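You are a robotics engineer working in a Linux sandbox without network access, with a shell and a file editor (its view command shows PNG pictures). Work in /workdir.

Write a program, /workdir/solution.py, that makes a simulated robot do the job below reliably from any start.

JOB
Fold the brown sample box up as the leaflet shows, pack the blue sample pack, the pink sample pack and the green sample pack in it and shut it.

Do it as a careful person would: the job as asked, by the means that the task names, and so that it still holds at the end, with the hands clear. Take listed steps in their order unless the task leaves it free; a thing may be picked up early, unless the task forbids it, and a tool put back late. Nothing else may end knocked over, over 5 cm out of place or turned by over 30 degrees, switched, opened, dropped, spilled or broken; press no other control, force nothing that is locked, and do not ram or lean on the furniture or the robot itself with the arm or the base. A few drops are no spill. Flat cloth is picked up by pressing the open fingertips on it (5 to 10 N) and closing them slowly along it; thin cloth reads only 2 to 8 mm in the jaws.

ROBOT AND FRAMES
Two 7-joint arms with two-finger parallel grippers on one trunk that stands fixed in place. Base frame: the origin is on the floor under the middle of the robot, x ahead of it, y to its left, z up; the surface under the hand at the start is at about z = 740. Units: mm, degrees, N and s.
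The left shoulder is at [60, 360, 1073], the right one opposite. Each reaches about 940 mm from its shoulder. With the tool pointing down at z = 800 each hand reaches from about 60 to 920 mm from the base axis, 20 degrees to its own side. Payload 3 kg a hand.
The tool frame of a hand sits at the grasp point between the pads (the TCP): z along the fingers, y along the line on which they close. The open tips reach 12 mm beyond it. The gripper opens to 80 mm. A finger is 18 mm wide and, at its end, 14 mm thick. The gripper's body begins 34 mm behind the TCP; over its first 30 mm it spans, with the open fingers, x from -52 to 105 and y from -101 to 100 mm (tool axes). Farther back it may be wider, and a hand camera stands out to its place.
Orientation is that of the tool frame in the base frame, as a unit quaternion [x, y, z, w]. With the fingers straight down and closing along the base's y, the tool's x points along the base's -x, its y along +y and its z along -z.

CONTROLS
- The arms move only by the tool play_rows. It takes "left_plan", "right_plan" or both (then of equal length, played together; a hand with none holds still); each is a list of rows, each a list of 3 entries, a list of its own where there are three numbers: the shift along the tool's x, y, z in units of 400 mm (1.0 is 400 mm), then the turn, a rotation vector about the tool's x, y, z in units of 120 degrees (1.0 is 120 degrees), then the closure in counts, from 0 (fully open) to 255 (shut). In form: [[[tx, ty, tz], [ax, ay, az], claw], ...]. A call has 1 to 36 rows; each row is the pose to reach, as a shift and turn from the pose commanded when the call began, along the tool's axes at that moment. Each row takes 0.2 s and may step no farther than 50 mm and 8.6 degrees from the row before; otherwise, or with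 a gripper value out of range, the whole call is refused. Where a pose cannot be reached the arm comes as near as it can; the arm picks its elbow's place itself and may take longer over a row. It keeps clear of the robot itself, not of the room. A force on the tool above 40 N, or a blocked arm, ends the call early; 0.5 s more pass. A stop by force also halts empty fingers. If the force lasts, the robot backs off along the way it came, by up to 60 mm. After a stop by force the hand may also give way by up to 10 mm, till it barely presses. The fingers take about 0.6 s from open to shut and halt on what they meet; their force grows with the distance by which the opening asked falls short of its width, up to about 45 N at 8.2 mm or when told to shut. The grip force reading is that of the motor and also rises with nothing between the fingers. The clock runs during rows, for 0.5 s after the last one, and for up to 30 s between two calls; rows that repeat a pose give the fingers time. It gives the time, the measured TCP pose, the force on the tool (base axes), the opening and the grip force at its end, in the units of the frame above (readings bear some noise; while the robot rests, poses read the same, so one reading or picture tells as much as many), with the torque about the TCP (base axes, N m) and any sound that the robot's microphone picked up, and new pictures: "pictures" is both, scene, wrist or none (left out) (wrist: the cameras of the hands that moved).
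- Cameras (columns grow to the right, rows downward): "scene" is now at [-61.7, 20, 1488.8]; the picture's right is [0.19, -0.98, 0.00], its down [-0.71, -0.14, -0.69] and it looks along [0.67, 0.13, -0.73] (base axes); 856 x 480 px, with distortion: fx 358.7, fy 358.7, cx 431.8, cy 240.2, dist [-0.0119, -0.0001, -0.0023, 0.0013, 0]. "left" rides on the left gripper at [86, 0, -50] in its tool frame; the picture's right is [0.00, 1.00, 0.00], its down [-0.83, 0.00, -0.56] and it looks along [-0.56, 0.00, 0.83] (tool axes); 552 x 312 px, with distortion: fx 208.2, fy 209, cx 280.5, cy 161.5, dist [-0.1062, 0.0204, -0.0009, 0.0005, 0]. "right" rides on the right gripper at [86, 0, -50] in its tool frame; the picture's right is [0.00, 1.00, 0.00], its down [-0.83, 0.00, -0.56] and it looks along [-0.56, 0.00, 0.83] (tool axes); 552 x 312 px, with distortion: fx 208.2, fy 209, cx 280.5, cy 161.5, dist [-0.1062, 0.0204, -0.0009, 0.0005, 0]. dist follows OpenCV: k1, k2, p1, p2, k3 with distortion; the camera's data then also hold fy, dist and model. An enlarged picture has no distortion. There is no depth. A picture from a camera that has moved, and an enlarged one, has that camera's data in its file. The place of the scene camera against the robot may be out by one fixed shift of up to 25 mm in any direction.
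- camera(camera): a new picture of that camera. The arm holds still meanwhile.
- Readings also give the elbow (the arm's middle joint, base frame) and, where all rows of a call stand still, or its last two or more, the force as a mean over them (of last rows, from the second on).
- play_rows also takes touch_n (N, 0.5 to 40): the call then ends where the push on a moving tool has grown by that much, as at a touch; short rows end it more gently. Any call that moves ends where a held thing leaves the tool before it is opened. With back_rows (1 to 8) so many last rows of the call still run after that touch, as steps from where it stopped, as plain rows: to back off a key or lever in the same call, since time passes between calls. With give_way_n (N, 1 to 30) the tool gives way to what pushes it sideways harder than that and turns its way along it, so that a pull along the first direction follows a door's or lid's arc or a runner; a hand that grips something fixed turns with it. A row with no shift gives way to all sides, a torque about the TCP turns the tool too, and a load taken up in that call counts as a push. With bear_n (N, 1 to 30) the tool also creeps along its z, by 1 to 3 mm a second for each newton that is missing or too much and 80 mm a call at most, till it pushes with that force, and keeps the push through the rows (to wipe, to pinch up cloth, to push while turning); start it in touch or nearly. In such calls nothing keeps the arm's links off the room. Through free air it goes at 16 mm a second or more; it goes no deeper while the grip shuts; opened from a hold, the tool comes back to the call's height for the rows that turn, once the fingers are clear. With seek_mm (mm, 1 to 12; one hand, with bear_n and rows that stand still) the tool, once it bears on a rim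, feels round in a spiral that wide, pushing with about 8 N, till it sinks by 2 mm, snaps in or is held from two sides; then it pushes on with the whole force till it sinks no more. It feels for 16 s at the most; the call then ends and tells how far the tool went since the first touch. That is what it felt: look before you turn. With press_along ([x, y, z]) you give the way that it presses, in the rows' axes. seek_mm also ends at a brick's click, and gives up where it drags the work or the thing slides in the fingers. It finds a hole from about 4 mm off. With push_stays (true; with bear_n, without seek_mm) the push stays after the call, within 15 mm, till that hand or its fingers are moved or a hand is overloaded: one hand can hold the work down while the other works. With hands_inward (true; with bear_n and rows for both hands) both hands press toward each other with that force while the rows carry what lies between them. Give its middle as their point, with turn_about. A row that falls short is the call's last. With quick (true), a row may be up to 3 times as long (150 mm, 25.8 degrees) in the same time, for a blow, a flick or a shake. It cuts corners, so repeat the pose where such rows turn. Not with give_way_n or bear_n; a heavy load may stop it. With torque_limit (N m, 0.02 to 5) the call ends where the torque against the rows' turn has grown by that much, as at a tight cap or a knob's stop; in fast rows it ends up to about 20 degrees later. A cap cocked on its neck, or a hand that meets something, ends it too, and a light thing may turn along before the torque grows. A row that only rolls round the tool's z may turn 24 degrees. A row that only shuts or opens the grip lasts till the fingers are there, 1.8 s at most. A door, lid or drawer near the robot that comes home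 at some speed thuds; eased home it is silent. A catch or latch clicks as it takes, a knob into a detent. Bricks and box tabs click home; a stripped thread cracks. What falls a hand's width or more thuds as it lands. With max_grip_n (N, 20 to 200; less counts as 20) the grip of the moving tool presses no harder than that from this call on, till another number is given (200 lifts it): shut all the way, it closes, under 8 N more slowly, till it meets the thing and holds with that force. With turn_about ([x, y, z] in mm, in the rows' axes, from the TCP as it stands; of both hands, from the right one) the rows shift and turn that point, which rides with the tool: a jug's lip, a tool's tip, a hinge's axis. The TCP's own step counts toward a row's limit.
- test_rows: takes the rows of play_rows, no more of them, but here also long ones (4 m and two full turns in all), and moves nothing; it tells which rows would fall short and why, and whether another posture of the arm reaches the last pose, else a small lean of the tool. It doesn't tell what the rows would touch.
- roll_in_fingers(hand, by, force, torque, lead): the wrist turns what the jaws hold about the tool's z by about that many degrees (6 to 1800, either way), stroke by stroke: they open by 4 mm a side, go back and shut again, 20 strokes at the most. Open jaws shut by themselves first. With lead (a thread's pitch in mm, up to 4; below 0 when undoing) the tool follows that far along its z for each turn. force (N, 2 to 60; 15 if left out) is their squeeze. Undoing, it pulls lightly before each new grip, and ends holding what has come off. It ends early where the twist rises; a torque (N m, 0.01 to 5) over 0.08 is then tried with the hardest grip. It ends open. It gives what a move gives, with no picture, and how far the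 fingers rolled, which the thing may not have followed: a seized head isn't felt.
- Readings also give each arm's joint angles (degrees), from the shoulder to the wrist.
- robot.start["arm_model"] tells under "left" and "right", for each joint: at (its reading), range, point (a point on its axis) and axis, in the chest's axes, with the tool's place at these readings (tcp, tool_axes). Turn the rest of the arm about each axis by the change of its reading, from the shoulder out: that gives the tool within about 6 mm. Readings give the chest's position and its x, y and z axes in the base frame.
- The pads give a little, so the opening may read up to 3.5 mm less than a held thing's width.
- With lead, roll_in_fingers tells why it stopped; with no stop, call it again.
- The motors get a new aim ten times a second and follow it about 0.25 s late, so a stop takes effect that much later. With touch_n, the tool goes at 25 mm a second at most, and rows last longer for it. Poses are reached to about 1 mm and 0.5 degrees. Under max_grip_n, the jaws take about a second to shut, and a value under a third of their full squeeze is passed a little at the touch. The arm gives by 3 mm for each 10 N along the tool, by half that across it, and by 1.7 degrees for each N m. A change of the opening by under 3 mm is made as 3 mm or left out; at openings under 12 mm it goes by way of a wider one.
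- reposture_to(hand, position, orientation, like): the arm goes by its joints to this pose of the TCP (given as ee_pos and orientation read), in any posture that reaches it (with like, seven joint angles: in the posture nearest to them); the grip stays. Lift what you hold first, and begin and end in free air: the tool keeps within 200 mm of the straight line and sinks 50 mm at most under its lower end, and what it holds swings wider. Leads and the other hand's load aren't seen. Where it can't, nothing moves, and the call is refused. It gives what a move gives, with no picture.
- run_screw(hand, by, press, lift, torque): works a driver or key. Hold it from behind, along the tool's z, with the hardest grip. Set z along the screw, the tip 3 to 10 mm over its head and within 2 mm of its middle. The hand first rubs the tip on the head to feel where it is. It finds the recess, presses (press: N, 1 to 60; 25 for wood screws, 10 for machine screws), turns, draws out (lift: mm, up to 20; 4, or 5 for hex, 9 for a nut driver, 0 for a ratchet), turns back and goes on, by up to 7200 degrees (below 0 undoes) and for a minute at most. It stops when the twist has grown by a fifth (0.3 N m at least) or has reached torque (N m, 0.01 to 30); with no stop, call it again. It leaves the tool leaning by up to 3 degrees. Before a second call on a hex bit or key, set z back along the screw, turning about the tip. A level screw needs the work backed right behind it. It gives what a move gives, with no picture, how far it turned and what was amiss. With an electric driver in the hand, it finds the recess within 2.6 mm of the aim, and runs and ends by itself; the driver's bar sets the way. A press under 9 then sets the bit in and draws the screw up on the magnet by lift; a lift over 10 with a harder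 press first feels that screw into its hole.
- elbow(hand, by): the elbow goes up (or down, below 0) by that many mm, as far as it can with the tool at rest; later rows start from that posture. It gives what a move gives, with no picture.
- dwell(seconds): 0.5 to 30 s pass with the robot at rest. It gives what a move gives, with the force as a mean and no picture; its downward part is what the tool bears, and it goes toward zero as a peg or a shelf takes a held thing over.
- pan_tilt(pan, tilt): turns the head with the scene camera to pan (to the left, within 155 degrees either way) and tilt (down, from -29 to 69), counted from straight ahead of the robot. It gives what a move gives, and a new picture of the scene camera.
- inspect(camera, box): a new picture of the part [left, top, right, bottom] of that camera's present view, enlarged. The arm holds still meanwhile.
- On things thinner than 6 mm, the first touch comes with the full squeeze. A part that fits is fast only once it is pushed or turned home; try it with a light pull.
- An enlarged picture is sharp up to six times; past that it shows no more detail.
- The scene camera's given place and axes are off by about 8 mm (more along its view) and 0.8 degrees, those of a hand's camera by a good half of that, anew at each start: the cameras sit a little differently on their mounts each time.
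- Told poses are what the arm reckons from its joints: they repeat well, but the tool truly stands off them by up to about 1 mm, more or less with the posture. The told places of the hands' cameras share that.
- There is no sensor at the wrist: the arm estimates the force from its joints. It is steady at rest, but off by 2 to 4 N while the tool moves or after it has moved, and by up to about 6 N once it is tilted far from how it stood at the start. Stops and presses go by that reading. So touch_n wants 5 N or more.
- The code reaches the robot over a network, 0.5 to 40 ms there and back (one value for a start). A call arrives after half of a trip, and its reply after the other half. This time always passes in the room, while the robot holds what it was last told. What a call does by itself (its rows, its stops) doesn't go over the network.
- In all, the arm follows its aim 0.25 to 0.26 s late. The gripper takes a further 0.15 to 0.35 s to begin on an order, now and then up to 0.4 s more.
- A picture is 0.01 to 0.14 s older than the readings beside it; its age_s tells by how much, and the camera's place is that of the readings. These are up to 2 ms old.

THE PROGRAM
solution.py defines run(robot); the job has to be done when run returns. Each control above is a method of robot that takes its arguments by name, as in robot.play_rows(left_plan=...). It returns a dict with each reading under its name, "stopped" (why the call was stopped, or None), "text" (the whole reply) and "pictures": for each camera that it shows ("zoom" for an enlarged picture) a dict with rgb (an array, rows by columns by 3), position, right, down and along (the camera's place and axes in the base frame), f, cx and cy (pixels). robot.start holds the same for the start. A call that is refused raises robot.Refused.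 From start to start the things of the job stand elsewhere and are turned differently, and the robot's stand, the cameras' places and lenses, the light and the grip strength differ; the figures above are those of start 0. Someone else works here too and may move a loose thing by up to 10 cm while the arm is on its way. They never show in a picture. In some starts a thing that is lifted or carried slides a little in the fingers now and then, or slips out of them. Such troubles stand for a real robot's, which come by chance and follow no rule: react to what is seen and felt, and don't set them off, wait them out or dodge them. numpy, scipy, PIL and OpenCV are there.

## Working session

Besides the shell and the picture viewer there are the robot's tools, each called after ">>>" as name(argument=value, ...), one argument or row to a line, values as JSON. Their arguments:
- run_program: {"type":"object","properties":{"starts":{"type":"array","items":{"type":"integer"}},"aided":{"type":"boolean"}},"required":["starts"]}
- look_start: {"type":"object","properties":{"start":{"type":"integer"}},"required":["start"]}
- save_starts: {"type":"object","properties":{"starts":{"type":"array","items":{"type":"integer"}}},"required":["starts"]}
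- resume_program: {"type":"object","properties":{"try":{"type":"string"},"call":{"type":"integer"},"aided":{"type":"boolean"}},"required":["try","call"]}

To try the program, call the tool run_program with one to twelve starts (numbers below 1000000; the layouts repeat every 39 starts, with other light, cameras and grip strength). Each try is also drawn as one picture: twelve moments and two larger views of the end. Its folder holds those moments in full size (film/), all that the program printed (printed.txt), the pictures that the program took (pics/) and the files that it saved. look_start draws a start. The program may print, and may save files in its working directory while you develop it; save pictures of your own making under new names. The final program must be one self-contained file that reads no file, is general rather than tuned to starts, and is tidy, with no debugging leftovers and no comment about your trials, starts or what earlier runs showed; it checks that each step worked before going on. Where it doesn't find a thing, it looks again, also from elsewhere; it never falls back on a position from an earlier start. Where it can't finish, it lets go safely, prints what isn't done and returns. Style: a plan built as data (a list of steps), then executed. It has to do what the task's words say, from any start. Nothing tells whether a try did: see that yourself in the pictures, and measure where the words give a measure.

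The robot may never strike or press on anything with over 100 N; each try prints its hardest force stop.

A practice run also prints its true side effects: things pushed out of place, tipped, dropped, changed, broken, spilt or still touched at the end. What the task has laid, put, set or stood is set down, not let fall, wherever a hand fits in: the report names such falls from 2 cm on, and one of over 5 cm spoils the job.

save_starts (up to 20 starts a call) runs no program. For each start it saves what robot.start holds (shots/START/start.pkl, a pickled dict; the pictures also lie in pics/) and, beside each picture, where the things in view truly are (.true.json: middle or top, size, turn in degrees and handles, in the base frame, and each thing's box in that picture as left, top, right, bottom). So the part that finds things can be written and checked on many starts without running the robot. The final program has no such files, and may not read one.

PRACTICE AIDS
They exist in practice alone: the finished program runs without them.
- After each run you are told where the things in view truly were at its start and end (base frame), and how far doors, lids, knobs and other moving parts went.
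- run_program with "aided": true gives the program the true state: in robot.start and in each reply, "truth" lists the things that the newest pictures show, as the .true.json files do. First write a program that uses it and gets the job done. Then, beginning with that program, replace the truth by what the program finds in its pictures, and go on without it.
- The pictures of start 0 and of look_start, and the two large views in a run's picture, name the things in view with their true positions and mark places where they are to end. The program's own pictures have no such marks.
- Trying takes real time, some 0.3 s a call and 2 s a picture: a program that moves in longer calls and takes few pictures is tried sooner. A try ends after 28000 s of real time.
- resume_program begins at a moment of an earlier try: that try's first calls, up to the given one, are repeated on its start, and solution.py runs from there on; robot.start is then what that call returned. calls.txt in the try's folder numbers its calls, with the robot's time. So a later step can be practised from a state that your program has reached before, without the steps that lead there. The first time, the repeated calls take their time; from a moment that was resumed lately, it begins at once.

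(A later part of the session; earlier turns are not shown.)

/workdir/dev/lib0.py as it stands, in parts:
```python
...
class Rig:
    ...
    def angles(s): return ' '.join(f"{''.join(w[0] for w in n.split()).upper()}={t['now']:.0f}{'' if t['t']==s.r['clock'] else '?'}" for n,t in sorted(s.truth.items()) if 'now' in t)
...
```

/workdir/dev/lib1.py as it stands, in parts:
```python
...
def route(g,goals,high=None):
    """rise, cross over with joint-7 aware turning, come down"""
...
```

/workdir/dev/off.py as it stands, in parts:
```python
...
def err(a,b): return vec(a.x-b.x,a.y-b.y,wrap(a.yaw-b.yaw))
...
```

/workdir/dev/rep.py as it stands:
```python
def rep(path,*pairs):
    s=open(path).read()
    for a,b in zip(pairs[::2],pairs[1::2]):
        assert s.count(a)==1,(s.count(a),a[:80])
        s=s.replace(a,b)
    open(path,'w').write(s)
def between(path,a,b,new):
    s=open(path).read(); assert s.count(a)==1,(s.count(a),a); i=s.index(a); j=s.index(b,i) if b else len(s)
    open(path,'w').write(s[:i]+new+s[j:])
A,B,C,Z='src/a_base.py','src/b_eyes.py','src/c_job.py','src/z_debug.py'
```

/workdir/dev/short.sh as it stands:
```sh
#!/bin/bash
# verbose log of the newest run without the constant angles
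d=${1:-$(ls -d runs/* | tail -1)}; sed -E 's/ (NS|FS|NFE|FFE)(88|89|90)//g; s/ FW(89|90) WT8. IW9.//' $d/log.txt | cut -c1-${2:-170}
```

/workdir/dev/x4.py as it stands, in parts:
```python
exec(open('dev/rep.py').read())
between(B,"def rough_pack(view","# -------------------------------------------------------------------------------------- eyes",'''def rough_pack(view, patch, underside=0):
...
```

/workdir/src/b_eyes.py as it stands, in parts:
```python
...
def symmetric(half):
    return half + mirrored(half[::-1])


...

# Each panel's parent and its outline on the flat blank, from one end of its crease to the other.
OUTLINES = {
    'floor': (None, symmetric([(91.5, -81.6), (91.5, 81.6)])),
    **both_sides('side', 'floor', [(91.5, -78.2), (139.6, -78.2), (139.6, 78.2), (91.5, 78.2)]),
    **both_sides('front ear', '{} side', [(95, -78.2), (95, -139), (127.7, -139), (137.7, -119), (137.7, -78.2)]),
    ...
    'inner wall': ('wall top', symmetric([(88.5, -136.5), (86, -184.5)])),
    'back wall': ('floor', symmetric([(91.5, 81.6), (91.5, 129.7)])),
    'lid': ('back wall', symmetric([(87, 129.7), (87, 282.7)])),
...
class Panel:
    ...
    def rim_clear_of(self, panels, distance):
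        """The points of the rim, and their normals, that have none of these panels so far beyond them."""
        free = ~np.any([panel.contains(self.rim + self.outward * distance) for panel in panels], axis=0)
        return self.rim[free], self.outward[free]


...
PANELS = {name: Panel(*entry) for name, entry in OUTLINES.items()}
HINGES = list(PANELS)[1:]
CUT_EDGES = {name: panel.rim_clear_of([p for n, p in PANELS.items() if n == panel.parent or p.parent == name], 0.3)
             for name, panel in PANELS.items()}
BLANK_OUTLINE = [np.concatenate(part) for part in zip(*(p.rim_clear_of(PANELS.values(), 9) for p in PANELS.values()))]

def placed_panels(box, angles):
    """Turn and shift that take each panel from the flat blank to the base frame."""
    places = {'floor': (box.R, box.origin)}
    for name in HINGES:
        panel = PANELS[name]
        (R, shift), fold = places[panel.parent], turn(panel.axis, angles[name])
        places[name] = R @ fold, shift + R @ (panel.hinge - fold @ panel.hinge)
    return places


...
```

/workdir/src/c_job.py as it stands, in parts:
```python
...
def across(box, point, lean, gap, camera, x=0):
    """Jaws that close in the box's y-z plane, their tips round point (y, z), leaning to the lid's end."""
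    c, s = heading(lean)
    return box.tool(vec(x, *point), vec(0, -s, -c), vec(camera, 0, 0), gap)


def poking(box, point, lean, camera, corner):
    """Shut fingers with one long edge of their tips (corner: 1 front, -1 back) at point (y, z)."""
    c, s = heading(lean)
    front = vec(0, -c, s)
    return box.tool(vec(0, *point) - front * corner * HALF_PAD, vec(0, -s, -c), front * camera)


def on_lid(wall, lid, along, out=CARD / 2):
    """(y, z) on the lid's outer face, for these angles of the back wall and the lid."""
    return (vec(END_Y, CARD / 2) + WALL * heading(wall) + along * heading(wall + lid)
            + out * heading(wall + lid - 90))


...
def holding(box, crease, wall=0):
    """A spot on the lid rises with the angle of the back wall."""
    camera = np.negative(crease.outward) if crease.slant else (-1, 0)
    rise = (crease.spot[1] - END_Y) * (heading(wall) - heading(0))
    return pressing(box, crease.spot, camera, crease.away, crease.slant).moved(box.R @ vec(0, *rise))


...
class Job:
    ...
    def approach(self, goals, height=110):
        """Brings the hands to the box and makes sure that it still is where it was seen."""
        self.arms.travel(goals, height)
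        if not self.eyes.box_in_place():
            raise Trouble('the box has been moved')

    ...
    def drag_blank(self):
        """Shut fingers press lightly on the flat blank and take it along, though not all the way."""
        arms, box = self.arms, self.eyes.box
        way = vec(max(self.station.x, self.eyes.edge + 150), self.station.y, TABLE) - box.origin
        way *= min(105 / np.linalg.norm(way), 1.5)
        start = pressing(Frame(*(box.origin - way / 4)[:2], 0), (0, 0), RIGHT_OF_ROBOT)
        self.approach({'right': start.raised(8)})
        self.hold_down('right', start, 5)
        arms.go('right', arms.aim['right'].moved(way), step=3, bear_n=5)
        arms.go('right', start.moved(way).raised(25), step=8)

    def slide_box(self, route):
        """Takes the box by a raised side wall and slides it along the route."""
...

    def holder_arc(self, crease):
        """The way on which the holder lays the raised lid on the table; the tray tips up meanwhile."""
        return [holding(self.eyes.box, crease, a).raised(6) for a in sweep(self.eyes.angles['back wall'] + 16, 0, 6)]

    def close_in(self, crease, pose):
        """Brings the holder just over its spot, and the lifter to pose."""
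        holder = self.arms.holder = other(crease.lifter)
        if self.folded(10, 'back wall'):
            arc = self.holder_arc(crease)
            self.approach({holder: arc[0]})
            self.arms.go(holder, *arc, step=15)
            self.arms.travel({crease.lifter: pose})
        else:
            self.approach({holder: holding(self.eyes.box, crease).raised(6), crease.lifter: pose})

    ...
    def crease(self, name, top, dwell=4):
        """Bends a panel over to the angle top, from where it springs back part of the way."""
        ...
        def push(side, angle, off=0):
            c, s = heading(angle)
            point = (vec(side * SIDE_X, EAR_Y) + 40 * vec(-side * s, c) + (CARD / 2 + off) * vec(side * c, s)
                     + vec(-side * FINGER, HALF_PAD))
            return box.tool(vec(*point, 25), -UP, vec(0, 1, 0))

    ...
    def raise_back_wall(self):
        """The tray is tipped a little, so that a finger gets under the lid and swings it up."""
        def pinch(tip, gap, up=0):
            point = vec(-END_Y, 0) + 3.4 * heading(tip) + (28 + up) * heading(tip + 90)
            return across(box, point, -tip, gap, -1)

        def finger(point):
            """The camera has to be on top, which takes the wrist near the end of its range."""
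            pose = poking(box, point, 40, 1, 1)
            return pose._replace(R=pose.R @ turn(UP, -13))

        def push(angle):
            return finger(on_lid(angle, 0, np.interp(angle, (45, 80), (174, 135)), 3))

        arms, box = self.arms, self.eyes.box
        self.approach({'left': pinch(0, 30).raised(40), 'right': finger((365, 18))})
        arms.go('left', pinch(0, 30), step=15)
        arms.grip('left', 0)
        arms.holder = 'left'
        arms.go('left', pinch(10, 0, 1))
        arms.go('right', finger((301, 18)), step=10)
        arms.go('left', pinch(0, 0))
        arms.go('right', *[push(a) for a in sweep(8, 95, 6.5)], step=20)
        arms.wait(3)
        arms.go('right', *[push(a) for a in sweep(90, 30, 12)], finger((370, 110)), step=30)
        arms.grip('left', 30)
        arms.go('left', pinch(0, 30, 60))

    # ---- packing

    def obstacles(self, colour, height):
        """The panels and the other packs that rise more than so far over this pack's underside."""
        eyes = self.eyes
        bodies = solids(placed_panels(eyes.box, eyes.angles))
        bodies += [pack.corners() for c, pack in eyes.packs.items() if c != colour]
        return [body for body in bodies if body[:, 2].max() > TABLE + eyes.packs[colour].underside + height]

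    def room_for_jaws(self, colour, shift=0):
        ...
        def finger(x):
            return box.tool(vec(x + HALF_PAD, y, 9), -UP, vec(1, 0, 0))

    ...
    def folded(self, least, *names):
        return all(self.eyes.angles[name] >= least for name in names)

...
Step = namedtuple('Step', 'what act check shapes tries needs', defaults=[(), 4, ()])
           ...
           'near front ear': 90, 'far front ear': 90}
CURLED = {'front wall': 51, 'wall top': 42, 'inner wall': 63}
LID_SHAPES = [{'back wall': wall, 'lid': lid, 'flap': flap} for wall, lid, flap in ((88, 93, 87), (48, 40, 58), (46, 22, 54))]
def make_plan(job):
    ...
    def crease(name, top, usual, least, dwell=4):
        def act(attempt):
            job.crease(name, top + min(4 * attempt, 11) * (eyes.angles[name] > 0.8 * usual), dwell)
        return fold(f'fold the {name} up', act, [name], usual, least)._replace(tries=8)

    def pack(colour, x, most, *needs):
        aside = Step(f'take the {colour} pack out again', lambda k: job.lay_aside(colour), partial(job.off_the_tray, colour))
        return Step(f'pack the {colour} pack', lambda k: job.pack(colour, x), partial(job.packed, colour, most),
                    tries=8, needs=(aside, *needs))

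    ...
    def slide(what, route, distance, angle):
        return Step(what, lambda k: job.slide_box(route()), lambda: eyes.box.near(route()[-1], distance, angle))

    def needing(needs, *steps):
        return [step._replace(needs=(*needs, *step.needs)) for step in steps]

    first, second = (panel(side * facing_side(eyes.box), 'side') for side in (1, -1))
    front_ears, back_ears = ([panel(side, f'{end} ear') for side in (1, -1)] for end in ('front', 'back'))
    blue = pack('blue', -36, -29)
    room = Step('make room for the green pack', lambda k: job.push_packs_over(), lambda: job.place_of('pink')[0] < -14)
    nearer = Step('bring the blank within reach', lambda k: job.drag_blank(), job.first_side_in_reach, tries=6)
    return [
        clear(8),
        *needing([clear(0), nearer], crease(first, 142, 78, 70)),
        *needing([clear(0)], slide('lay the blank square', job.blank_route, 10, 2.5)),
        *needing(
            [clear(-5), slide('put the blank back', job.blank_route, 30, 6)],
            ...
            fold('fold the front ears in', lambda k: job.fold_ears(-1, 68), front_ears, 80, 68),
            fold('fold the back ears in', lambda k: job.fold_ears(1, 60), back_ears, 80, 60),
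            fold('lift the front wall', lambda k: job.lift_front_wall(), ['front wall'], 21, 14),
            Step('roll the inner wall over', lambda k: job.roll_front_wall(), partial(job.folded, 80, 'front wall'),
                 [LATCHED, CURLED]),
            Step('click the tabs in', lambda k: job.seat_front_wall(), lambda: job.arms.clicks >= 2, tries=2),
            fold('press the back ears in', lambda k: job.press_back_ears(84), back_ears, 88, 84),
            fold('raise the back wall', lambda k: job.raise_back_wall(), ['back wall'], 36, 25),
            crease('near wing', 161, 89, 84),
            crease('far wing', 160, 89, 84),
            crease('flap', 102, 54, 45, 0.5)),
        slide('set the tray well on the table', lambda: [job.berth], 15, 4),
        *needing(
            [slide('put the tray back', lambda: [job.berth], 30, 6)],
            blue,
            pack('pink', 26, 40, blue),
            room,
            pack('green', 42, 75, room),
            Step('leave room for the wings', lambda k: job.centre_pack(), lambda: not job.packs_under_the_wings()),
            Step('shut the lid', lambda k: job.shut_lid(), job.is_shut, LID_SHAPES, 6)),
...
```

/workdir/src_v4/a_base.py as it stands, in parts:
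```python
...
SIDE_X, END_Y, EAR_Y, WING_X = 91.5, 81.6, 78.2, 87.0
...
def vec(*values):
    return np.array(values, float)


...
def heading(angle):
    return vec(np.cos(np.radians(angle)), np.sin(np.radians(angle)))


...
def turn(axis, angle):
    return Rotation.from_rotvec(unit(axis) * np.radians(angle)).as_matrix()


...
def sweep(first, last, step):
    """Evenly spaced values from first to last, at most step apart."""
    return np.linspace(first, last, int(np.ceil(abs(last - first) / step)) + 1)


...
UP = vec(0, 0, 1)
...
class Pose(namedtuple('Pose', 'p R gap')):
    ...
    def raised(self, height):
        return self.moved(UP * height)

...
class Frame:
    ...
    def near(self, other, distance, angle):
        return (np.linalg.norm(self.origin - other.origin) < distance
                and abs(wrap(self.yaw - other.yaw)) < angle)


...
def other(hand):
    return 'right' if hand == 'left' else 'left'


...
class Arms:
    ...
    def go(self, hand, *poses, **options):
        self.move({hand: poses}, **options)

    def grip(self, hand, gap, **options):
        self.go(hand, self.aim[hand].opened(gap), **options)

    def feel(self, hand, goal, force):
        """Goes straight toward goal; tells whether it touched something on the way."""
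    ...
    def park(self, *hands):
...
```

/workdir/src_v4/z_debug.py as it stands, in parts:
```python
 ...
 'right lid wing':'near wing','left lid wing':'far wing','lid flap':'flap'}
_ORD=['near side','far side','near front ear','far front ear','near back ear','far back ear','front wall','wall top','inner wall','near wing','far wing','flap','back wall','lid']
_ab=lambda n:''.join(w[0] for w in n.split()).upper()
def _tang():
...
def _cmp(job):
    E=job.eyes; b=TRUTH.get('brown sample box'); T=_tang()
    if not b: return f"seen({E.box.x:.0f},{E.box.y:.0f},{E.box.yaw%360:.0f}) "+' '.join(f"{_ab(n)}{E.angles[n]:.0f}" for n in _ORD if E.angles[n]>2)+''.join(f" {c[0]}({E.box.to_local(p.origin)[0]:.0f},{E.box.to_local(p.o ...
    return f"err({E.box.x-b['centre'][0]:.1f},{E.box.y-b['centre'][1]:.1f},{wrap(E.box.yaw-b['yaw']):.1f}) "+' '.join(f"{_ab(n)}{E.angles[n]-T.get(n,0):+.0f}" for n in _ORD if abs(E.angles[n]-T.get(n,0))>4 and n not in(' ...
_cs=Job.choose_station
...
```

```bash
cd /workdir && sed -n 330,540p src/b_eyes.py; cat dev/off.py
```

```text
        for label in np.flatnonzero(stats[1:, cv2.CC_STAT_AREA] > 250) + 1:
            patch = (labels == label) & (pixels > 0)
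            hull = cv2.convexHull(np.argwhere(patch)[:, ::-1].astype(np.float32))[:, 0]
            points, fill = view.points_at(hull, height), likeness[patch].sum() / max(cv2.contourArea(hull), 1)
            area = cv2.contourArea(points[:, :2].astype(np.float32))
            if fill > 0.15 and most < area * fill and area < 15000 and allowed(points.mean(0)):
                most, patches[colour] = area * fill, hull
        if colour in patches:
            taken |= cv2.dilate(filled(view.shape, [patches[colour]]), disc(1))
    return patches


def rough_pack(view, patch, underside=0):
    (x, y), (a, b), angle = cv2.minAreaRect(view.points_at(patch, underside + 13)[:, :2].astype(np.float32))
    return Pack(x, y, angle if a > b else angle + 90, underside)


class Sighting:
    """A pack's patch in a view; hidden marks where something nearer may cover more of it."""

    def __init__(self, view, patch, hidden=0):
        inside = filled(view.shape, [patch])
        self.view, self.area = view, inside.sum()
        self.worth = cv2.GaussianBlur(np.where(inside, 1, hidden - 1.0).astype(np.float32), (0, 0), 1.0)

    def score(self, pack):
        mask = self.view.covered([pack.corners()])
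        return cv2.mean(self.worth, mask)[0] * cv2.countNonZero(mask) / self.area


def fit_pack(sightings, guess, steps):
    """Lays the pack's outline on its patches; steps are along it, across it, in yaw, in height and in pitch."""
    def unpack(values):
        return Pack(*guess.to_base((*values[:2], 0))[:2], *values[2:])

    values, score = climb(lambda v: np.mean([sighting.score(unpack(v)) for sighting in sightings]),
                          (0, 0, guess.yaw, guess.underside, guess.pitch), steps)
    return unpack(values), score


# -------------------------------------------------------------------------------------- eyes

class Eyes:
    """Keeps track of the table, the box and the packs."""

    def __init__(self, arms):
        self.arms = arms
        self.cameras = {'scene': Camera((15, 0.8)), 'left': Camera((4, 0.45)), 'right': Camera((4, 0.45))}
        self.edge = self.left = self.box = None     # the table's front edge and left edge, the box frame
        self.obstacles = None                       # points taken up by the leaflet, or beyond the table
        self.angles, self.packs, self.sightings = dict.fromkeys(HINGES, 0.0), {}, {}
        self.window = self.card_seen = None         # the last close look at the box

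    def view(self, camera):
        return View(self.arms.call('camera', camera=camera)['pictures'][camera], self.cameras[camera])

    def enlarged(self):
        return View(self.arms.call('inspect', camera='scene', box=self.window)['pictures']['zoom'], self.cameras['scene'])

    def close_look(self, wide, bodies):
        pixels = wide.project(np.concatenate(bodies))
        size = np.array([250, 140])
        corner = np.clip((pixels.min(0) + pixels.max(0) - size) / 2, 0, wide.shape[::-1] - size).astype(int)
        self.window = [*corner.tolist(), *(corner + size).tolist()]
        view = self.enlarged()
        self.card_seen = cv2.dilate((view.likeness('card') > -0.3).astype(np.uint8), disc(2))
        return view

    def box_in_place(self):
        """A box that has been moved shows card where there was none."""
        fresh = ((self.enlarged().likeness('card') > 0.4) & (self.card_seen == 0)).astype(np.uint8)
        return cv2.morphologyEx(fresh, cv2.MORPH_OPEN, disc(1)).sum() < 200

    def view_from_above(self, hand, target, bearing):
        """The hand's camera looks at target from this bearing, as far as the arm reaches."""
        way = target[:2] + 110 * heading(bearing) - SHOULDER[hand]
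        place = SHOULDER[hand] + unit(way) * min(np.linalg.norm(way), 740)
        self.arms.travel({hand: Pose(vec(*place, TABLE + 240), axes(-UP, vec(*(place - target[:2]), 0)), 80)}, 240)
        self.arms.wait(0.5)
        return self.view(hand)

    def find_blank(self):
        for pan in (-4, -4, -35, 25):
            wide = View(self.arms.call('pan_tilt', pan=pan, tilt=48)['pictures']['scene'], self.cameras['scene'])
            wide.camera.tint = np.median(wide.tint, axis=(0, 1)) - ROOM_TINT
            blank, share = search_table(wide, self.angles, Frame(600, -100, 180), range(0, 360, 3))
            if share > 0.5:
                return wide, blank
        raise Trouble('the flat box is nowhere to be seen')

    def blank_in(self, view, rough):
        """The card also tells the camera's colour cast."""
        view.learn_tint(solids(placed_panels(rough, self.angles)))
        blank, _ = search_table(view, self.angles, rough, rough.yaw + np.arange(-4, 5))
        view.learn_tint(solids(placed_panels(blank, self.angles)))
        return blank

    def survey(self):
        """Finds the flat blank, and learns the cameras' errors by looking at it from several sides."""
        for _ in range(3):
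            wide, rough = self.find_blank()
            views = [self.close_look(wide, solids(placed_panels(rough, self.angles)))]
            for hand, bearings in (('right', (290, 225, 160)), ('left', (110, 190))):
                views += [self.view_from_above(hand, rough.to_base((0, 70, 0)), bearing) for bearing in bearings]
                self.arms.park(hand)
            if self.box_in_place():
                self.box = calibrate(views, [self.blank_in(view, rough) for view in views])
                if self.box:
                    return self.map_table()
        raise Trouble('the views of the flat box do not agree')

    def map_table(self):
        view = self.view('scene')
        table = bare_table(view)
        self.edge, self.left = table_edges(table)
        self.look()
        bodies = solids(placed_panels(self.box, self.angles)) + [pack.corners() for pack in self.packs.values()]
        known = view.from_above(cv2.dilate(view.covered(bodies), disc(2))) > 0
        unknown = (~table & ~known & (MAP_X > self.edge + 100)).astype(np.uint8)
        large = cv2.morphologyEx(unknown, cv2.MORPH_OPEN, disc(10)) > 0
        self.obstacles = np.column_stack([MAP_X[large], MAP_Y[large]])

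    def look(self, shapes=()):
        """Measures the box and the packs anew; shapes are the angles that some panels may have got to."""
        wide = self.view('scene')
        loose = [name for name in HINGES if shapes and all(name in shape for shape in shapes)]
        if self.angles['back wall'] > 10 and 'back wall' not in loose:
            loose.insert(0, 'back wall')      # it sags under the lid's weight
        guesses = [{**self.angles, **shape} for shape in ({}, *shapes)]
        found = [search_table(wide, angles, self.box, self.box.yaw + np.arange(-180, 180, 4)) for angles in guesses]
        (box, share), angles = max(zip(found, guesses), key=lambda entry: entry[0][1])
        if share < 0.3:
            raise Trouble('the box is nowhere to be seen')
        close = self.close_look(wide, solids(placed_panels(box, angles)))
        matcher = BoxMatcher(close)
        _, self.box, self.angles = max((matcher.fit(box, angles, loose) for (box, _), angles in zip(found, guesses)),
                                       key=lambda fit: fit.score)
        if self.angles['lid'] < 10:
            self.find_packs(wide, close)

    def on_table(self, point, margin=-35):
        return self.edge + margin < point[0] < self.edge + 560 and -800 < point[1] < self.left - margin

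    def in_tray(self, pack):
        x, y, _ = self.box.to_local(pack.origin)
        return abs(x) < SIDE_X and abs(y) < END_Y

    def lying_flat(self, view, patch):
        return rough_pack(view, patch, CARD * self.in_tray(rough_pack(view, patch)))

    def packs_in(self, view):
        """The packs that lie wholly within the view, taken to lie flat, each with its sighting."""
        def distance(points):
            return np.linalg.norm((points.mean(0) - view.eye)[:2])

        patches, found = pack_patches(view, self.on_table), {}
        walls = [body for body in solids(placed_panels(self.box, self.angles)) if body[:, 2].max() > TABLE + 15]
        rough = {colour: self.lying_flat(view, patch) for colour, patch in patches.items()}
        for colour, patch in patches.items():
            if patch.min() > 3 and (patch.max(0) < np.subtract(view.shape[::-1], 4)).all():
                nearer = [body for body in walls + [pack.corners() for pack in rough.values()]
                          if distance(body) < distance(rough[colour].corners()) - 10]
                sighting = Sighting(view, patch, view.covered(nearer))
                found[colour] = fit_pack([sighting], rough[colour], (4, 4, 4, 0, 0))[0], sighting
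        return found

    def find_packs(self, *views):
        """Later views count for more.  A pack in the tray may be covered; for any other, the left hand looks round."""
        found = {c: (pack, self.sightings[c]) for c, pack in self.packs.items() if self.in_tray(pack)}
        for view in views:
            found.update(self.packs_in(view))
        for x, y, bearing in ((170, 300, 150), (170, 50, 150), (330, 100, 130), (170, -250, 120)):
            if len(found) < len(COLOURS):
                found = {**self.packs_in(self.view_from_above('left', vec(self.edge + x, y), bearing)), **found}
        self.arms.park()
        if len(found) < len(COLOURS):
            raise Trouble(' and '.join(f'the {c} pack' for c in COLOURS if c not in found) + ' cannot be found')
        for colour in COLOURS:
            self.packs[colour], self.sightings[colour] = found[colour]

    def pack_below(self, hand, colour):
        """A pack whose outline is not that of a flat one leans on something; the earlier view then helps."""
        view, last = self.view(hand), self.packs[colour]
        patch = pack_patches(view, lambda point: np.linalg.norm(point - last.origin) < 200).get(colour)
        if patch is None:
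            raise Trouble(f'the {colour} pack is no longer there')
        sighting, start = Sighting(view, patch), rough_pack(view, patch, 25)
        pack, score = fit_pack([sighting], self.lying_flat(view, patch), (4, 4, 4, 0, 0))
        if score < 0.86:
            both = [sighting, self.sightings[colour]]
            fits = [fit_pack(both, Pack(start.x, start.y, yaw, 25, 25), (4,) * 5) for yaw in range(0, 360, 45)]
            raised, better = max(fits, key=lambda fit: fit[1])
            if better > score and raised.underside > pack.underside + 5:
                pack = raised
        self.packs[colour] = pack
        return pack

    def pack_in_hand(self, hand, colour):
        """Where the held pack is; it may have slid along the pads."""
        view, pose = self.view(hand), self.arms.measured(hand)
        held = Pack(*pose.p[:2], np.degrees(np.arctan2(pose.R[1, 0], pose.R[0, 0])), pose.p[2] - TABLE - TIP - GRIP_HEIGHT)
        patch = pack_patches(view, lambda point: True, held.underside + PACK[2] / 2).get(colour)
        if patch is None or self.packs[colour].pitch:
            return held
        return fit_pack([Sighting(view, patch)], held, (6, 0, 0, 0, 0))[0]
import pickle,glob,time,sys,os
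os.chdir('/workdir')
exec(open('src/a_base.py').read()); exec(open('src/b_eyes.py').read())
np.set_printoptions(precision=1,suppress=True,linewidth=200)
NAMES={'right side':'near side','left side':'far side','right front ear':'near front ear','left front ear':'far front ear','right back ear':'near back ear','left back ear':'far back ear',
 'right lid wing':'near wing','left lid wing':'far wing','lid flap':'flap'}
ab=lambda n:''.join(w[0] for w in n.split()).upper()
def load(run):
    R=[]
    for f in sorted(glob.glob(glob.glob(f'runs/{run}')[0]+'/p*.pkl')):
        d=pickle.load(open(f,'rb')); d['cam']=list(d['pictures'])[0]; R.append(d)
    return R
def pic(d):
    c=dict(d['pictures'][d['cam']]); c['rgb']=cv2.imdecode(c['rgb'],1); return c
def tbox(d): b=d['truth']['brown sample box']; return Frame(*b['centre'][:2],b['yaw'])
def tang(d):
    o=dict.fromkeys(HINGES,0.)
    for n,t in d['truth'].items():
        if 'now' in t: n=n.replace('brown sample box ',''); o[NAMES.get(n,n)]=t['now']
    return o
def parked(d): return all(np.linalg.norm(d['aim'][h][0]-rest_pose(h,0).p)<2 for h in HANDS)
def err(a,b): return vec(a.x-b.x,a.y-b.y,wrap(a.yaw-b.yaw))
FLAT=dict.fromkeys(HINGES,0.)
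def calib(R,verbose=False):
    cams={'scene':Camera((15,.8)),'left':Camera((4,.45)),'right':Camera((4,.45))}; cams['zoom']=cams['scene']
    S=[d for d in R if d['step']=='start']
    wide=View(pic([d for d in S if d['cam']=='scene'][-1]),cams['scene'])
    wide.camera.tint=np.median(wide.tint,axis=(0,1))-ROOM_TINT
    b,sc=search_table(wide,FLAT,Frame(600,-100,180),np.arange(0,360,3.))
    views=[];blanks=[]
    for d in [[d for d in S if d['cam']=='zoom'][-1]]+[d for d in S if d['cam'] in HANDS]:
        v=View(pic(d),cams[d['cam']]); v.learn_tint(solids(placed_panels(b,FLAT))); bb,s=search_table(v,FLAT,b,b.yaw+np.arange(-4,5,1.))
        v.camera.tint=np.median(v.tint[v.covered(solids(placed_panels(bb,FLAT)))>0],0)-TINTS['card']
        views.append(v); blanks.append(bb)
        if verbose: print(d['cam'],round(s,2),err(bb,tbox(S[-1])),v.camera.tint*100)
    b=calibrate(views,blanks)
    if verbose: print('calib',err(b,tbox(S[-1])),*[cams[k].error for k in ('scene','left','right')])
    return cams,b,views
def overlay(d,v,box,angles,im=None,col=(0,255,0)):
    if im is None:
        c=pic(d); im=c['rgb']
        if 'dist' in c: im=cv2.undistort(im,v.K,c['dist'])
        im=np.ascontiguousarray(im[...,::-1])
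    pl=placed_panels(box,angles); m=v.covered(solids(pl)); e=cv2.morphologyEx(m,cv2.MORPH_GRADIENT,np.ones((2,2),'u1'))>0; im[e]=col
    p,f=visible_cut_edges(pl,v.eye)
    for u in v.project(p[f>0.1][::2]): cv2.circle(im,(int(round(u[0])),int(round(u[1]))),0,(0,0,255),-1)
    return im

GRIP_HEIGHT=7.5
LATCHED={'front wall':90,'wall top':87,'inner wall':93,'near side':89,'far side':89,'near front ear':90,'far front ear':90}
def shapes_for(step):
    for k,v in {'near side':[{'near side':78}],'far side':[{'far side':78}],'front ears':[{'near front ear':80,'far front ear':80}],'fold the back ears':[{'near back ear':80,'far back ear':80}],
      'lift the front':[{'front wall':21}],'inner wall':[LATCHED,{'front wall':51,'wall top':42,'inner wall':63}],'press the back':[{'near back ear':88,'far back ear':88}],'near wing':[{'near wing':88}],'far wing':[{'far wing':88}],
      'flap':[{'flap':54}],'back wall':[{'back wall':38}],'shut':[{'back wall':88,'lid':93,'flap':85}]}.items():
        if k in step: return v
    return []
class FakeArms:
    def __init__(s): s.q={}
    def call(s,control,camera=None,**kw):
        k='zoom' if control=='inspect' else camera; return {'pictures':{k:pic(s.q[k])}}
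    def park(s,*a): pass
    def travel(s,*a): raise Trouble('would look round')
    def measured(s,h): r=s.q[h]['read']; return Pose(vec(*r[h+'_ee_pos']),Rotation.from_quat(r[h+'_orientation']).as_matrix(),0)
def tpack(d,c): t=d['truth'][c+' sample pack']; return Pack(*t['centre'][:2],t['yaw'],t['centre'][2]-TABLE-9)
def perr(a,b): return f"({a.x-b.x:.0f},{a.y-b.y:.0f},{wrap(a.yaw-b.yaw,180):.0f},z{a.underside-b.underside:.0f})"
```

```bash
cd /workdir && python3 - <<'E'
exec(open('dev/rep.py').read())
rep(B,"""# Each panel's parent and its outline on the flat blank, from one end of its crease to the other.
OUTLINES = {
    'floor': (None, symmetric([(91.5, -81.6), (91.5, 81.6)])),""",
"""# Each panel's parent and its outline on the flat blank, from one end of its crease to the other.
# The crease between the floor and the back wall stays on the table, and their angles count from it.
OUTLINES = {
    'floor': ('table', symmetric([(91.5, 81.6), (91.5, -81.6)])),""",
"'back wall': ('floor', symm","'back wall': ('table', symm",
"""HINGES = list(PANELS)[1:]
CUT_EDGES = {name: panel.rim_clear_of([p for n, p in PANELS.items() if n == panel.parent or p.parent == name], 0.3)
             for name, panel in PANELS.items()}
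""","""CUT_EDGES = {name: panel.rim_clear_of(PANELS.values(), 0.3) for name, panel in PANELS.items()}
""",
"""    places = {'floor': (box.R, box.origin)}
    for name in HINGES:
        panel = PANELS[name]
        (R, shift), fold = places[panel.parent], turn(panel.axis, angles[name])
""","""    places = {}
    for name, panel in PANELS.items():
        (R, shift), fold = places.get(panel.parent, (box.R, box.origin)), turn(panel.axis, angles[name])
""",
"dict.fromkeys(HINGES, 0.0)","dict.fromkeys(PANELS, 0.0)",
"""        loose = [name for name in HINGES if shapes and all(name in shape for shape in shapes)]
        if self.angles['back wall'] > 10 and 'back wall' not in loose:
            loose.insert(0, 'back wall')      # it sags under the lid's weight
""","""        loose = [name for name in PANELS if shapes and all(name in shape for shape in shapes)]
        if self.angles['back wall'] > 10 and 'back wall' not in loose:
            loose.insert(0, 'back wall')      # it sags under the lid's weight
""")
rep(C,"""    def holder_arc(self, crease):
        \"\"\"The way on which the holder lays the raised lid on the table; the tray tips up meanwhile.\"\"\"
        return [holding(self.eyes.box, crease, a).raised(6) for a in sweep(self.eyes.angles['back wall'] + 16, 0, 6)]
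""","""    def holder_arc(self, crease):
        \"\"\"The way on which the holder lays the raised lid on the table; the tray tips up meanwhile.\"\"\"
        return [holding(self.eyes.box, crease, wall).raised(6) for wall in sweep(54, 0, 6)]
""",
"""        if self.folded(10, 'back wall'):
            arc = self""","""        if crease.spot[1] > END_Y:
            arc = self""",
"""        if self.folded(10, 'back wall'):
            arms.park(lifter)""","""        if crease.spot[1] > END_Y:
            arms.park(lifter)""",
"""    # ---- packing
""","""    def level_tray(self):
        \"\"\"Takes the tipped tray by its front wall and sets it down.\"\"\"
        def pinch(tip, gap, up=0):
            point = vec(END_Y, 0) + (END_Y + EAR_Y) * heading(180 - tip) + (28 + up) * heading(90 - tip)
            return across(self.eyes.box, point, tip, gap, -1)

        arms, tip = self.arms, self.eyes.angles['floor']
        self.approach({'left': pinch(tip, 36, 40)})
        arms.go('left', pinch(tip, 36), step=15)
        arms.grip('left', 0)
        arms.go('left', *[pinch(a, 0) for a in sweep(tip, 6, 4)])
        arms.feel('left', pinch(0, 0, -8), 6)
        arms.grip('left', 30)
        arms.go('left', pinch(0, 30, 60))

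    # ---- packing
""",
"""CURLED = {""","""RESTING = [{'floor': 0, 'back wall': 35}, {'floor': 32, 'back wall': 0}]    # on its floor, or on its lid
CURLED = {""",
"""    def pack(colour, x, most, *needs):""","""    def lid_crease(name, top, usual, least, dwell=4):
        return crease(name, top, usual, least, dwell)._replace(shapes=[{**rest, name: usual} for rest in RESTING])

    def pack(colour, x, most, *needs):""",
"""        return Step(what, lambda k: job.slide_box(route()), lambda: eyes.box.near(route()[-1], distance, angle))
""","""        return Step(what, lambda k: job.slide_box(route()), lambda: eyes.box.near(route()[-1], distance, angle),
                    needs=(level,))
""",
"""    blue = pack(""","""    level = Step('set the tray down', lambda k: job.level_tray(), lambda: not job.folded(10, 'floor'), RESTING)
    blue = pack(""",
"""            crease('near wing', 161, 89, 84),
            crease('far wing', 160, 89, 84),
            crease('flap', 102, 54, 45, 0.5)),
""","""            lid_crease('near wing', 161, 89, 84),
            lid_crease('far wing', 160, 89, 84),
            lid_crease('flap', 102, 54, 45, 0.5)),
        level,
""")
rep(Z,"""    return f"err({E.box.x-b['centre'][0]:.1f},{E.box.y-b['centre'][1]:.1f},""","""    tip=b.get('tilt') or 0; T['floor']=tip; T['back wall']=T.get('back wall',0)-tip; b=dict(b,centre=vec(*b['centre'])-turn(UP,b['yaw'])@vec(0,END_Y*(1-heading(tip)[0]),0))
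    return f"err({E.box.x-b['centre'][0]:.1f},{E.box.y-b['centre'][1]:.1f},""",
"_ORD=['near side'","_ORD=['floor','near side'",
"_ab=lambda n:''.join","_ab=lambda n:'TIP' if n=='floor' else ''.join",
"for n in _ORD if abs(E.angles[n]-T.get(n,0))>4 and n not in('wall top','inner wall'))","for n in _ORD if n in T and abs(E.angles[n]-T[n])>4 and n not in('wall top','inner wall'))")
rep('dev/off.py',"o=dict.fromkeys(HINGES,0.)","o=dict.fromkeys(HINGES,0.)","np.set_printoptions","HINGES=list(PANELS)\nnp.set_printoptions")
E
grep -n HINGES src/*.py; python3 - <<'E'
import numpy as np
def load(d):
    g={}; exec(open(f'/workdir/{d}/a_base.py').read()+open(f'/workdir/{d}/b_eyes.py').read(),g); return g
a,b=load('src_v4'),load('src')
for n in a['PANELS']: print(n,len(a['CUT_EDGES'][n][0]),len(b['CUT_EDGES'][n][0]),end='; ')
ang=dict.fromkeys(b['PANELS'],0.); ang['floor']=32
print(b['solids'](b['placed_panels'](b['Frame'](0,0,0),ang))[0].round())
E
./mr 081_start540 164 'raise the back wall' "UNTIL='pack the pink'"
```

```text
floor 4 4; near side 67 67; far side 67 67; near front ear 62 62; far front ear 62 62; near back ear 58 58; far back ear 58 58; front wall 42 42; wall top 6 6; inner wall 107 107; back wall 42 42; lid 13 13; near wing 75 75; far wing 75 75; flap 88 88; [[ 92.  81. 740.]
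 [ 92. -58. 827.]
 [-92. -58. 827.]
 [-92.  81. 740.]
 [ 92.  82. 742.]
 [ 92. -56. 829.]
 [-92. -56. 829.]
 [-92.  82. 742.]]
state of call 164
```

>>> resume_program(
  try="081_start540",
  call=164,
  aided=true,
)

```text
start 540: the program ran to its end; ended at 539 s after 98 calls; force stops 0; side effects: none; picture: runs/087_start540/film.png
truly, at the start (base frame, mm): brown sample box middle [549.0, -33.0, 741.0], turned 145.0 degrees; blue sample pack middle [435.0, 219.0, 749.0], turned 145.0 degrees; brown sample box inside top [548.0, -34.0, 743.0], turned 145.0 degrees; pink sample pack middle [607.0, 288.0, 749.0], turned -156.0 degrees; green sample pack middle [726.0, 190.0, 749.0], turned -84.0 degrees; brown sample box back wall middle [488.0, -120.0, 741.0], turned to -0.0 degrees (shut 90.0, open 0.0); brown sample box right side middle [454.0, 33.0, 741.0], turned to 0.0 degrees (shut 90.0, open 0.0); brown sample box right back ear middle [394.0, -53.0, 741.0], turned to 0.0 degrees (shut 90.0, open 0.0); brown sample box front wall middle [609.0, 54.0, 741.0], turned to -0.0 degrees (shut 90.0, open 0.0); brown sample box right front ear middle [515.0, 121.0, 741.0], turned to -0.0 degrees (shut 90.0, open 0.0); brown sample box lid middle [431.0, -202.0, 741.0], turned to 0.0 degrees (shut 90.0, open 0.0); brown sample box left side middle [644.0, -99.0, 741.0], turned to 0.0 degrees (shut 90.0, open 0.0); brown sample box right lid wing middle [343.0, -144.0, 741.0], turned to 0.0 degrees (shut 90.0, open 0.0); brown sample box left back ear middle [583.0, -185.0, 741.0], turned to 0.0 degrees (shut 90.0, open 0.0); brown sample box wall top middle [625.0, 76.0, 741.0], turned to -0.0 degrees (shut 90.0, open 0.0); brown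 sample box inner wall middle [640.0, 98.0, 741.0], turned to 0.0 degrees (shut 90.0, open 0.0)
truly, at the end (base frame, mm): brown sample box middle [502.0, -44.0, 741.0], turned 178.0 degrees; blue sample pack middle [538.0, -46.0, 752.0], turned 87.0 degrees; brown sample box inside top [502.0, -45.0, 743.0], turned 178.0 degrees; pink sample pack middle [607.0, 288.0, 749.0], turned -156.0 degrees; green sample pack middle [726.0, 190.0, 749.0], turned -84.0 degrees; brown sample box lid flap middle [493.0, -299.0, 859.0], turned to 52.7 degrees (shut 90.0, open 0.0); brown sample box lid middle [495.0, -235.0, 797.0], turned to 20.1 degrees (shut 90.0, open 0.0); brown sample box right lid wing middle [409.0, -224.0, 814.0], turned to 92.4 degrees (shut 90.0, open 0.0); brown sample box left lid wing middle [582.0, -230.0, 814.0], turned to 91.9 degrees (shut 90.0, open 0.0); brown sample box back wall middle [498.0, -149.0, 747.0], turned to 14.3 degrees (shut 90.0, open 0.0); brown sample box right back ear middle [434.0, -122.0, 766.0], turned to 85.5 degrees (shut 90.0, open 0.0); brown sample box left back ear middle [564.0, -126.0, 766.0], turned to 86.6 degrees (shut 90.0, open 0.0)
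truly, parts that move: brown sample box back wall turns from 90 (shut) to 0 (open) degrees: -0 at the start, -1.7 to 49.4 on the way, 14.3 at the end; brown sample box right side turns from 90 (shut) to 0 (open) degrees: 0 at the start, 0 to 89 on the way, 88.9 at the end; brown sample box right back ear turns from 90 (shut) to 0 (open) degrees: 0 at the start, 0 to 87.7 on the way, 85.5 at the end; brown sample box front wall turns from 90 (shut) to 0 (open) degrees: -0 at the start, -0 to 89.6 on the way, 89.4 at the end; brown sample box right front ear turns from 90 (shut) to 0 (open) degrees: -0 at the start, -0 to -0 on the way, -0 at the end; brown sample box lid turns from 90 (shut) to 0 (open) degrees: 0 at the start, -0.7 to 58.6 on the way, 20.1 at the end; brown sample box left side turns from 90 (shut) to 0 (open) degrees: 0 at the start, 0 to 89 on the way, 88.9 at the end; brown sample box right lid wing turns from 90 (shut) to 0 (open) degrees: 0 at the start, 0 to 159.9 on the way, 92.4 at the end
Not done: pack the pink pack; make room for the green pack; pack the green pack; leave room for the wings; shut the lid
```

```bash
cd /workdir && dev/short.sh "" 170 | sed 's/NBE8. FBE8. //; s/FW90 WT7. IW10. //' | awk '!/^      /{s=($0~/tray/)} s||!/^      /'
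```

```text
edge 342 left 448 station 499 -40 box(498,-42,179)  b(68,-260,9,-34) p(-103,-332,9,25) g(-224,-236,9,-83) err(1.4,0.9,-0.4) 
4 t325 raise the back wall 
    ok box(498,-41,179) BW19 L27  err(0.6,0.6,-0.9) BW+22 L-27
21 t360 fold the near wing up 
    ok box(500,-42,179) NW92 BW16 L20  err(1.2,0.2,-0.8) NW-6 BW+16 L-20
41 t418 fold the far wing up 
    ok box(501,-43,178) NW92 FW92 BW15 L20  err(1.1,-0.4,-0.5) NW-5 FW+8 BW+16 L-20
61 t469 fold the flap up 
    ok box(502,-44,178) NW92 FW92 F53 BW14 L20  err(0.0,0.2,-1.1) NW-5 FW+8 F+5 BW+17 L-20
80 t511 pack the blue pack 
    ok box(502,-44,178) NW92 FW92 F53 BW14 L20  b(-36,1,12,89) p(-93,-335,9,26) g(-216,-242,9,-82) err(0.4,0.0,-1.2) NW-5 FW+8 F+5 BW+17 L-20
end 98
```

```bash
cd /workdir && for d in runs/081_*; do awk '/raise the back wall/{s=1} s&&/BW[5-9]/{print; exit}' $d/log.txt | sed 's/box(.*F5. //' | cut -c1-120; done; dev/short.sh "" 170 | sed 's/NBE8. FBE8. //; s/FW90 WT7. IW10. //' | sed -n 2,14p
```

```text
      374 R[-1.0 25.0 126.5] f[-1.4 0.7 1.3] w0.0 g27 BW90 L44
      371 R[-0.4 25.2 124.4] f[-2.1 1.8 -0.8] w0.0 g21 BW90 L45
      335 R[-0.2 24.8 124.7] f[0.6 2.5 3.0] w0.0 g34 BW90 L45
      314 R[1.1 24.9 127.6] f[-1.2 2.2 0.8] w0.0 g30 BW90 L44
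      372 R[0.6 25.6 124.4] f[0.4 2.3 1.1] w0.0 g23 BW90 L45
      367 R[-0.7 25.3 125.6] f[0.2 2.9 0.4] w0.0 g32 BW90 L45
      360 R[1.0 25.1 124.9] f[-1.5 3.1 1.0] w0.0 g31 BW90 L44
      399 R[-0.6 24.7 125.0] f[0.5 1.8 1.7] w0.0 g20 BW90 L44
      345 R[-1.0 24.7 126.4] f[-2.1 4.6 -1.1] w0.0 g27 BW90 L44
      303 R[-1.3 24.4 125.1] f[-0.4 2.9 0.9] w0.0 g34 BW90 L45
      330 R[-0.8 24.7 126.1] f[0.8 1.7 0.3] w0.0 g17 BW90 L44
      308 R[-1.4 25.9 124.8] f[1.8 0.7 0.2] w0.0 g26 BW90 L45
4 t325 raise the back wall 
      5 L[14.5 -231.9 190.3] f[0.5 -0.3 2.9] w30.0 g0 R[6.3 406.7 190.1] f[-0.3 -0.5 1.1] w0.0 g34 box(498,-42,179) NBE88 FBE88
      6 L[0.6 -78.4 79.5] f[-1.3 0.3 2.0] w30.0 g0 R[-0.1 379.6 21.6] f[0.8 1.3 1.3] w0.0 g34 box(498,-42,179) NBE88 FBE88
      8 L[0.1 -78.3 39.1] f[-0.4 1.5 1.8] w30.0 g0 box(498,-42,179) NBE88 FBE88
      9 L[-0.1 -78.3 39.8] f[-0.0 1.1 2.1] w9.4 g44 box(498,-41,179) NBE88 FBE88
      10 L[0.1 -85.0 41.3] f[-1.1 2.1 0.4] w9.4 g44 box(498,-40,179,t9) NBE88 FBE88
      11 R[-0.2 315.7 20.9] f[0.9 0.6 1.1] w0.0 g34 box(498,-39,179,t10) NBE88 FBE88
      12 L[0.2 -78.8 40.1] f[0.2 -1.1 3.5] w9.4 g44 box(498,-41,179) L6
      13 R[-0.0 83.5 186.9] f[1.1 1.0 1.1] w0.0 g35 box(498,-41,179) BW49 L59
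      15 R[0.5 384.5 112.9] f[0.3 -0.3 -0.7] w0.0 g35 box(498,-41,179) BW19 L28
      16 L[0.3 -78.3 40.3] f[-0.5 1.0 1.7] w30.2 g0 box(498,-41,179) BW19 L27
      17 L[-0.4 -78.7 99.9] f[-1.3 -0.0 1.8] w30.2 g0 box(498,-41,179) BW19 L27
      18 L[28.3 -386.2 190.2] f[-0.7 -0.0 1.2] w30.2 g0 R[12.1 434.1 190.3] f[0.7 0.1 0.8] w0.0 g34 box(498,-41,179) BW19 L27
```

```bash
cd /workdir && python3 - <<'E'
exec(open('dev/rep.py').read())
between(C,"        def finger(point):\n","        arms, box = self.arms, self.eyes.box\n        self.approach({'left': pinch(0, 30).raised(40), 'right': finger","""        def push(angle):
            \"\"\"As low on the lid as the hand can get, or the lid's own crease would give.\"\"\"
            along = np.interp(angle, (14, 25, 50, 62, 75), (176, 155, 140, 120, 100))
            return poking(box, on_lid(angle, 0, along, 3), np.interp(angle, (14, 25, 35), (40, 62, 78)), -1, 1)

""")
rep(C,"'right': finger((365, 18))})","'right': poking(box, (365, 46), 40, -1, 1)})",
"arms.go('right', finger((301, 18)), step=10)","arms.go('right', poking(box, (303, 46), 40, -1, 1), step=10)",
"sweep(8, 95, 6.5)], step=20)","sweep(14, 95, 5.5)], step=20)",
"sweep(90, 30, 12)], finger((370, 110)), step=30)","sweep(90, 30, 12)], poking(box, (370, 110), 40, -1, 1), step=30)")
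E
./mr 081_start540 164 'raise the back wall' "UNTIL='near wing'; SPLIT=[11,14]"
```

```text
state of call 164
```

>>> resume_program(
  try="081_start540",
  call=164,
  aided=true,
)

```text
start 540: the program ran to its end; ended at 362 s after 35 calls; force stops 0; side effects: none; picture: runs/088_start540/film.png
truly, at the start (base frame, mm): brown sample box middle [549.0, -33.0, 741.0], turned 145.0 degrees; blue sample pack middle [435.0, 219.0, 749.0], turned 145.0 degrees; brown sample box inside top [548.0, -34.0, 743.0], turned 145.0 degrees; pink sample pack middle [607.0, 288.0, 749.0], turned -156.0 degrees; green sample pack middle [726.0, 190.0, 749.0], turned -84.0 degrees; brown sample box back wall middle [488.0, -120.0, 741.0], turned to -0.0 degrees (shut 90.0, open 0.0); brown sample box right side middle [454.0, 33.0, 741.0], turned to 0.0 degrees (shut 90.0, open 0.0); brown sample box right back ear middle [394.0, -53.0, 741.0], turned to 0.0 degrees (shut 90.0, open 0.0); brown sample box front wall middle [609.0, 54.0, 741.0], turned to -0.0 degrees (shut 90.0, open 0.0); brown sample box right front ear middle [515.0, 121.0, 741.0], turned to -0.0 degrees (shut 90.0, open 0.0); brown sample box lid middle [431.0, -202.0, 741.0], turned to 0.0 degrees (shut 90.0, open 0.0); brown sample box left side middle [644.0, -99.0, 741.0], turned to 0.0 degrees (shut 90.0, open 0.0); brown sample box right lid wing middle [343.0, -144.0, 741.0], turned to 0.0 degrees (shut 90.0, open 0.0); brown sample box left back ear middle [583.0, -185.0, 741.0], turned to 0.0 degrees (shut 90.0, open 0.0); brown sample box wall top middle [625.0, 76.0, 741.0], turned to -0.0 degrees (shut 90.0, open 0.0); brown sample box inner wall middle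 [640.0, 98.0, 741.0], turned to 0.0 degrees (shut 90.0, open 0.0)
truly, at the end (base frame, mm): brown sample box middle [498.0, -42.0, 742.0], turned 179.0 degrees; blue sample pack middle [435.0, 219.0, 749.0], turned 145.0 degrees; brown sample box inside top [498.0, -43.0, 743.0], turned 179.0 degrees; pink sample pack middle [607.0, 288.0, 749.0], turned -156.0 degrees; green sample pack middle [726.0, 190.0, 749.0], turned -84.0 degrees; brown sample box lid flap middle [492.0, -284.0, 871.0], turned to -15.6 degrees (shut 90.0, open 0.0); brown sample box lid middle [494.0, -220.0, 801.0], turned to 50.7 degrees (shut 90.0, open 0.0); brown sample box right lid wing middle [388.0, -219.0, 803.0], turned to 0.2 degrees (shut 90.0, open 0.0); brown sample box left lid wing middle [599.0, -224.0, 803.0], turned to 0.2 degrees (shut 90.0, open 0.0); brown sample box back wall middle [495.0, -147.0, 742.0], turned to -0.0 degrees (shut 90.0, open 0.0); brown sample box right back ear middle [431.0, -119.0, 766.0], turned to 87.6 degrees (shut 90.0, open 0.0); brown sample box left back ear middle [561.0, -122.0, 766.0], turned to 87.5 degrees (shut 90.0, open 0.0)
truly, parts that move: brown sample box back wall turns from 90 (shut) to 0 (open) degrees: -0 at the start, -1.8 to 12 on the way, -0 at the end; brown sample box right side turns from 90 (shut) to 0 (open) degrees: 0 at the start, 0 to 89 on the way, 89 at the end; brown sample box right back ear turns from 90 (shut) to 0 (open) degrees: 0 at the start, 0 to 87.7 on the way, 87.6 at the end; brown sample box front wall turns from 90 (shut) to 0 (open) degrees: -0 at the start, -0 to 90.5 on the way, 89.4 at the end; brown sample box right front ear turns from 90 (shut) to 0 (open) degrees: -0 at the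 start, -0 to -0 on the way, -0 at the end; brown sample box lid turns from 90 (shut) to 0 (open) degrees: 0 at the start, -0.7 to 103.7 on the way, 50.7 at the end; brown sample box left side turns from 90 (shut) to 0 (open) degrees: 0 at the start, 0 to 89 on the way, 89 at the end; brown sample box right lid wing turns from 90 (shut) to 0 (open) degrees: 0 at the start, 0 to 0.2 on the way, 0.2 at the end
Not done: fold the near wing up; fold the far wing up; fold the flap up; set the tray down; set the tray well on the table; pack the blue pack; pack the pink pack; make room for the green pack; pack the green pack; leave room for the wings; shut the lid
```

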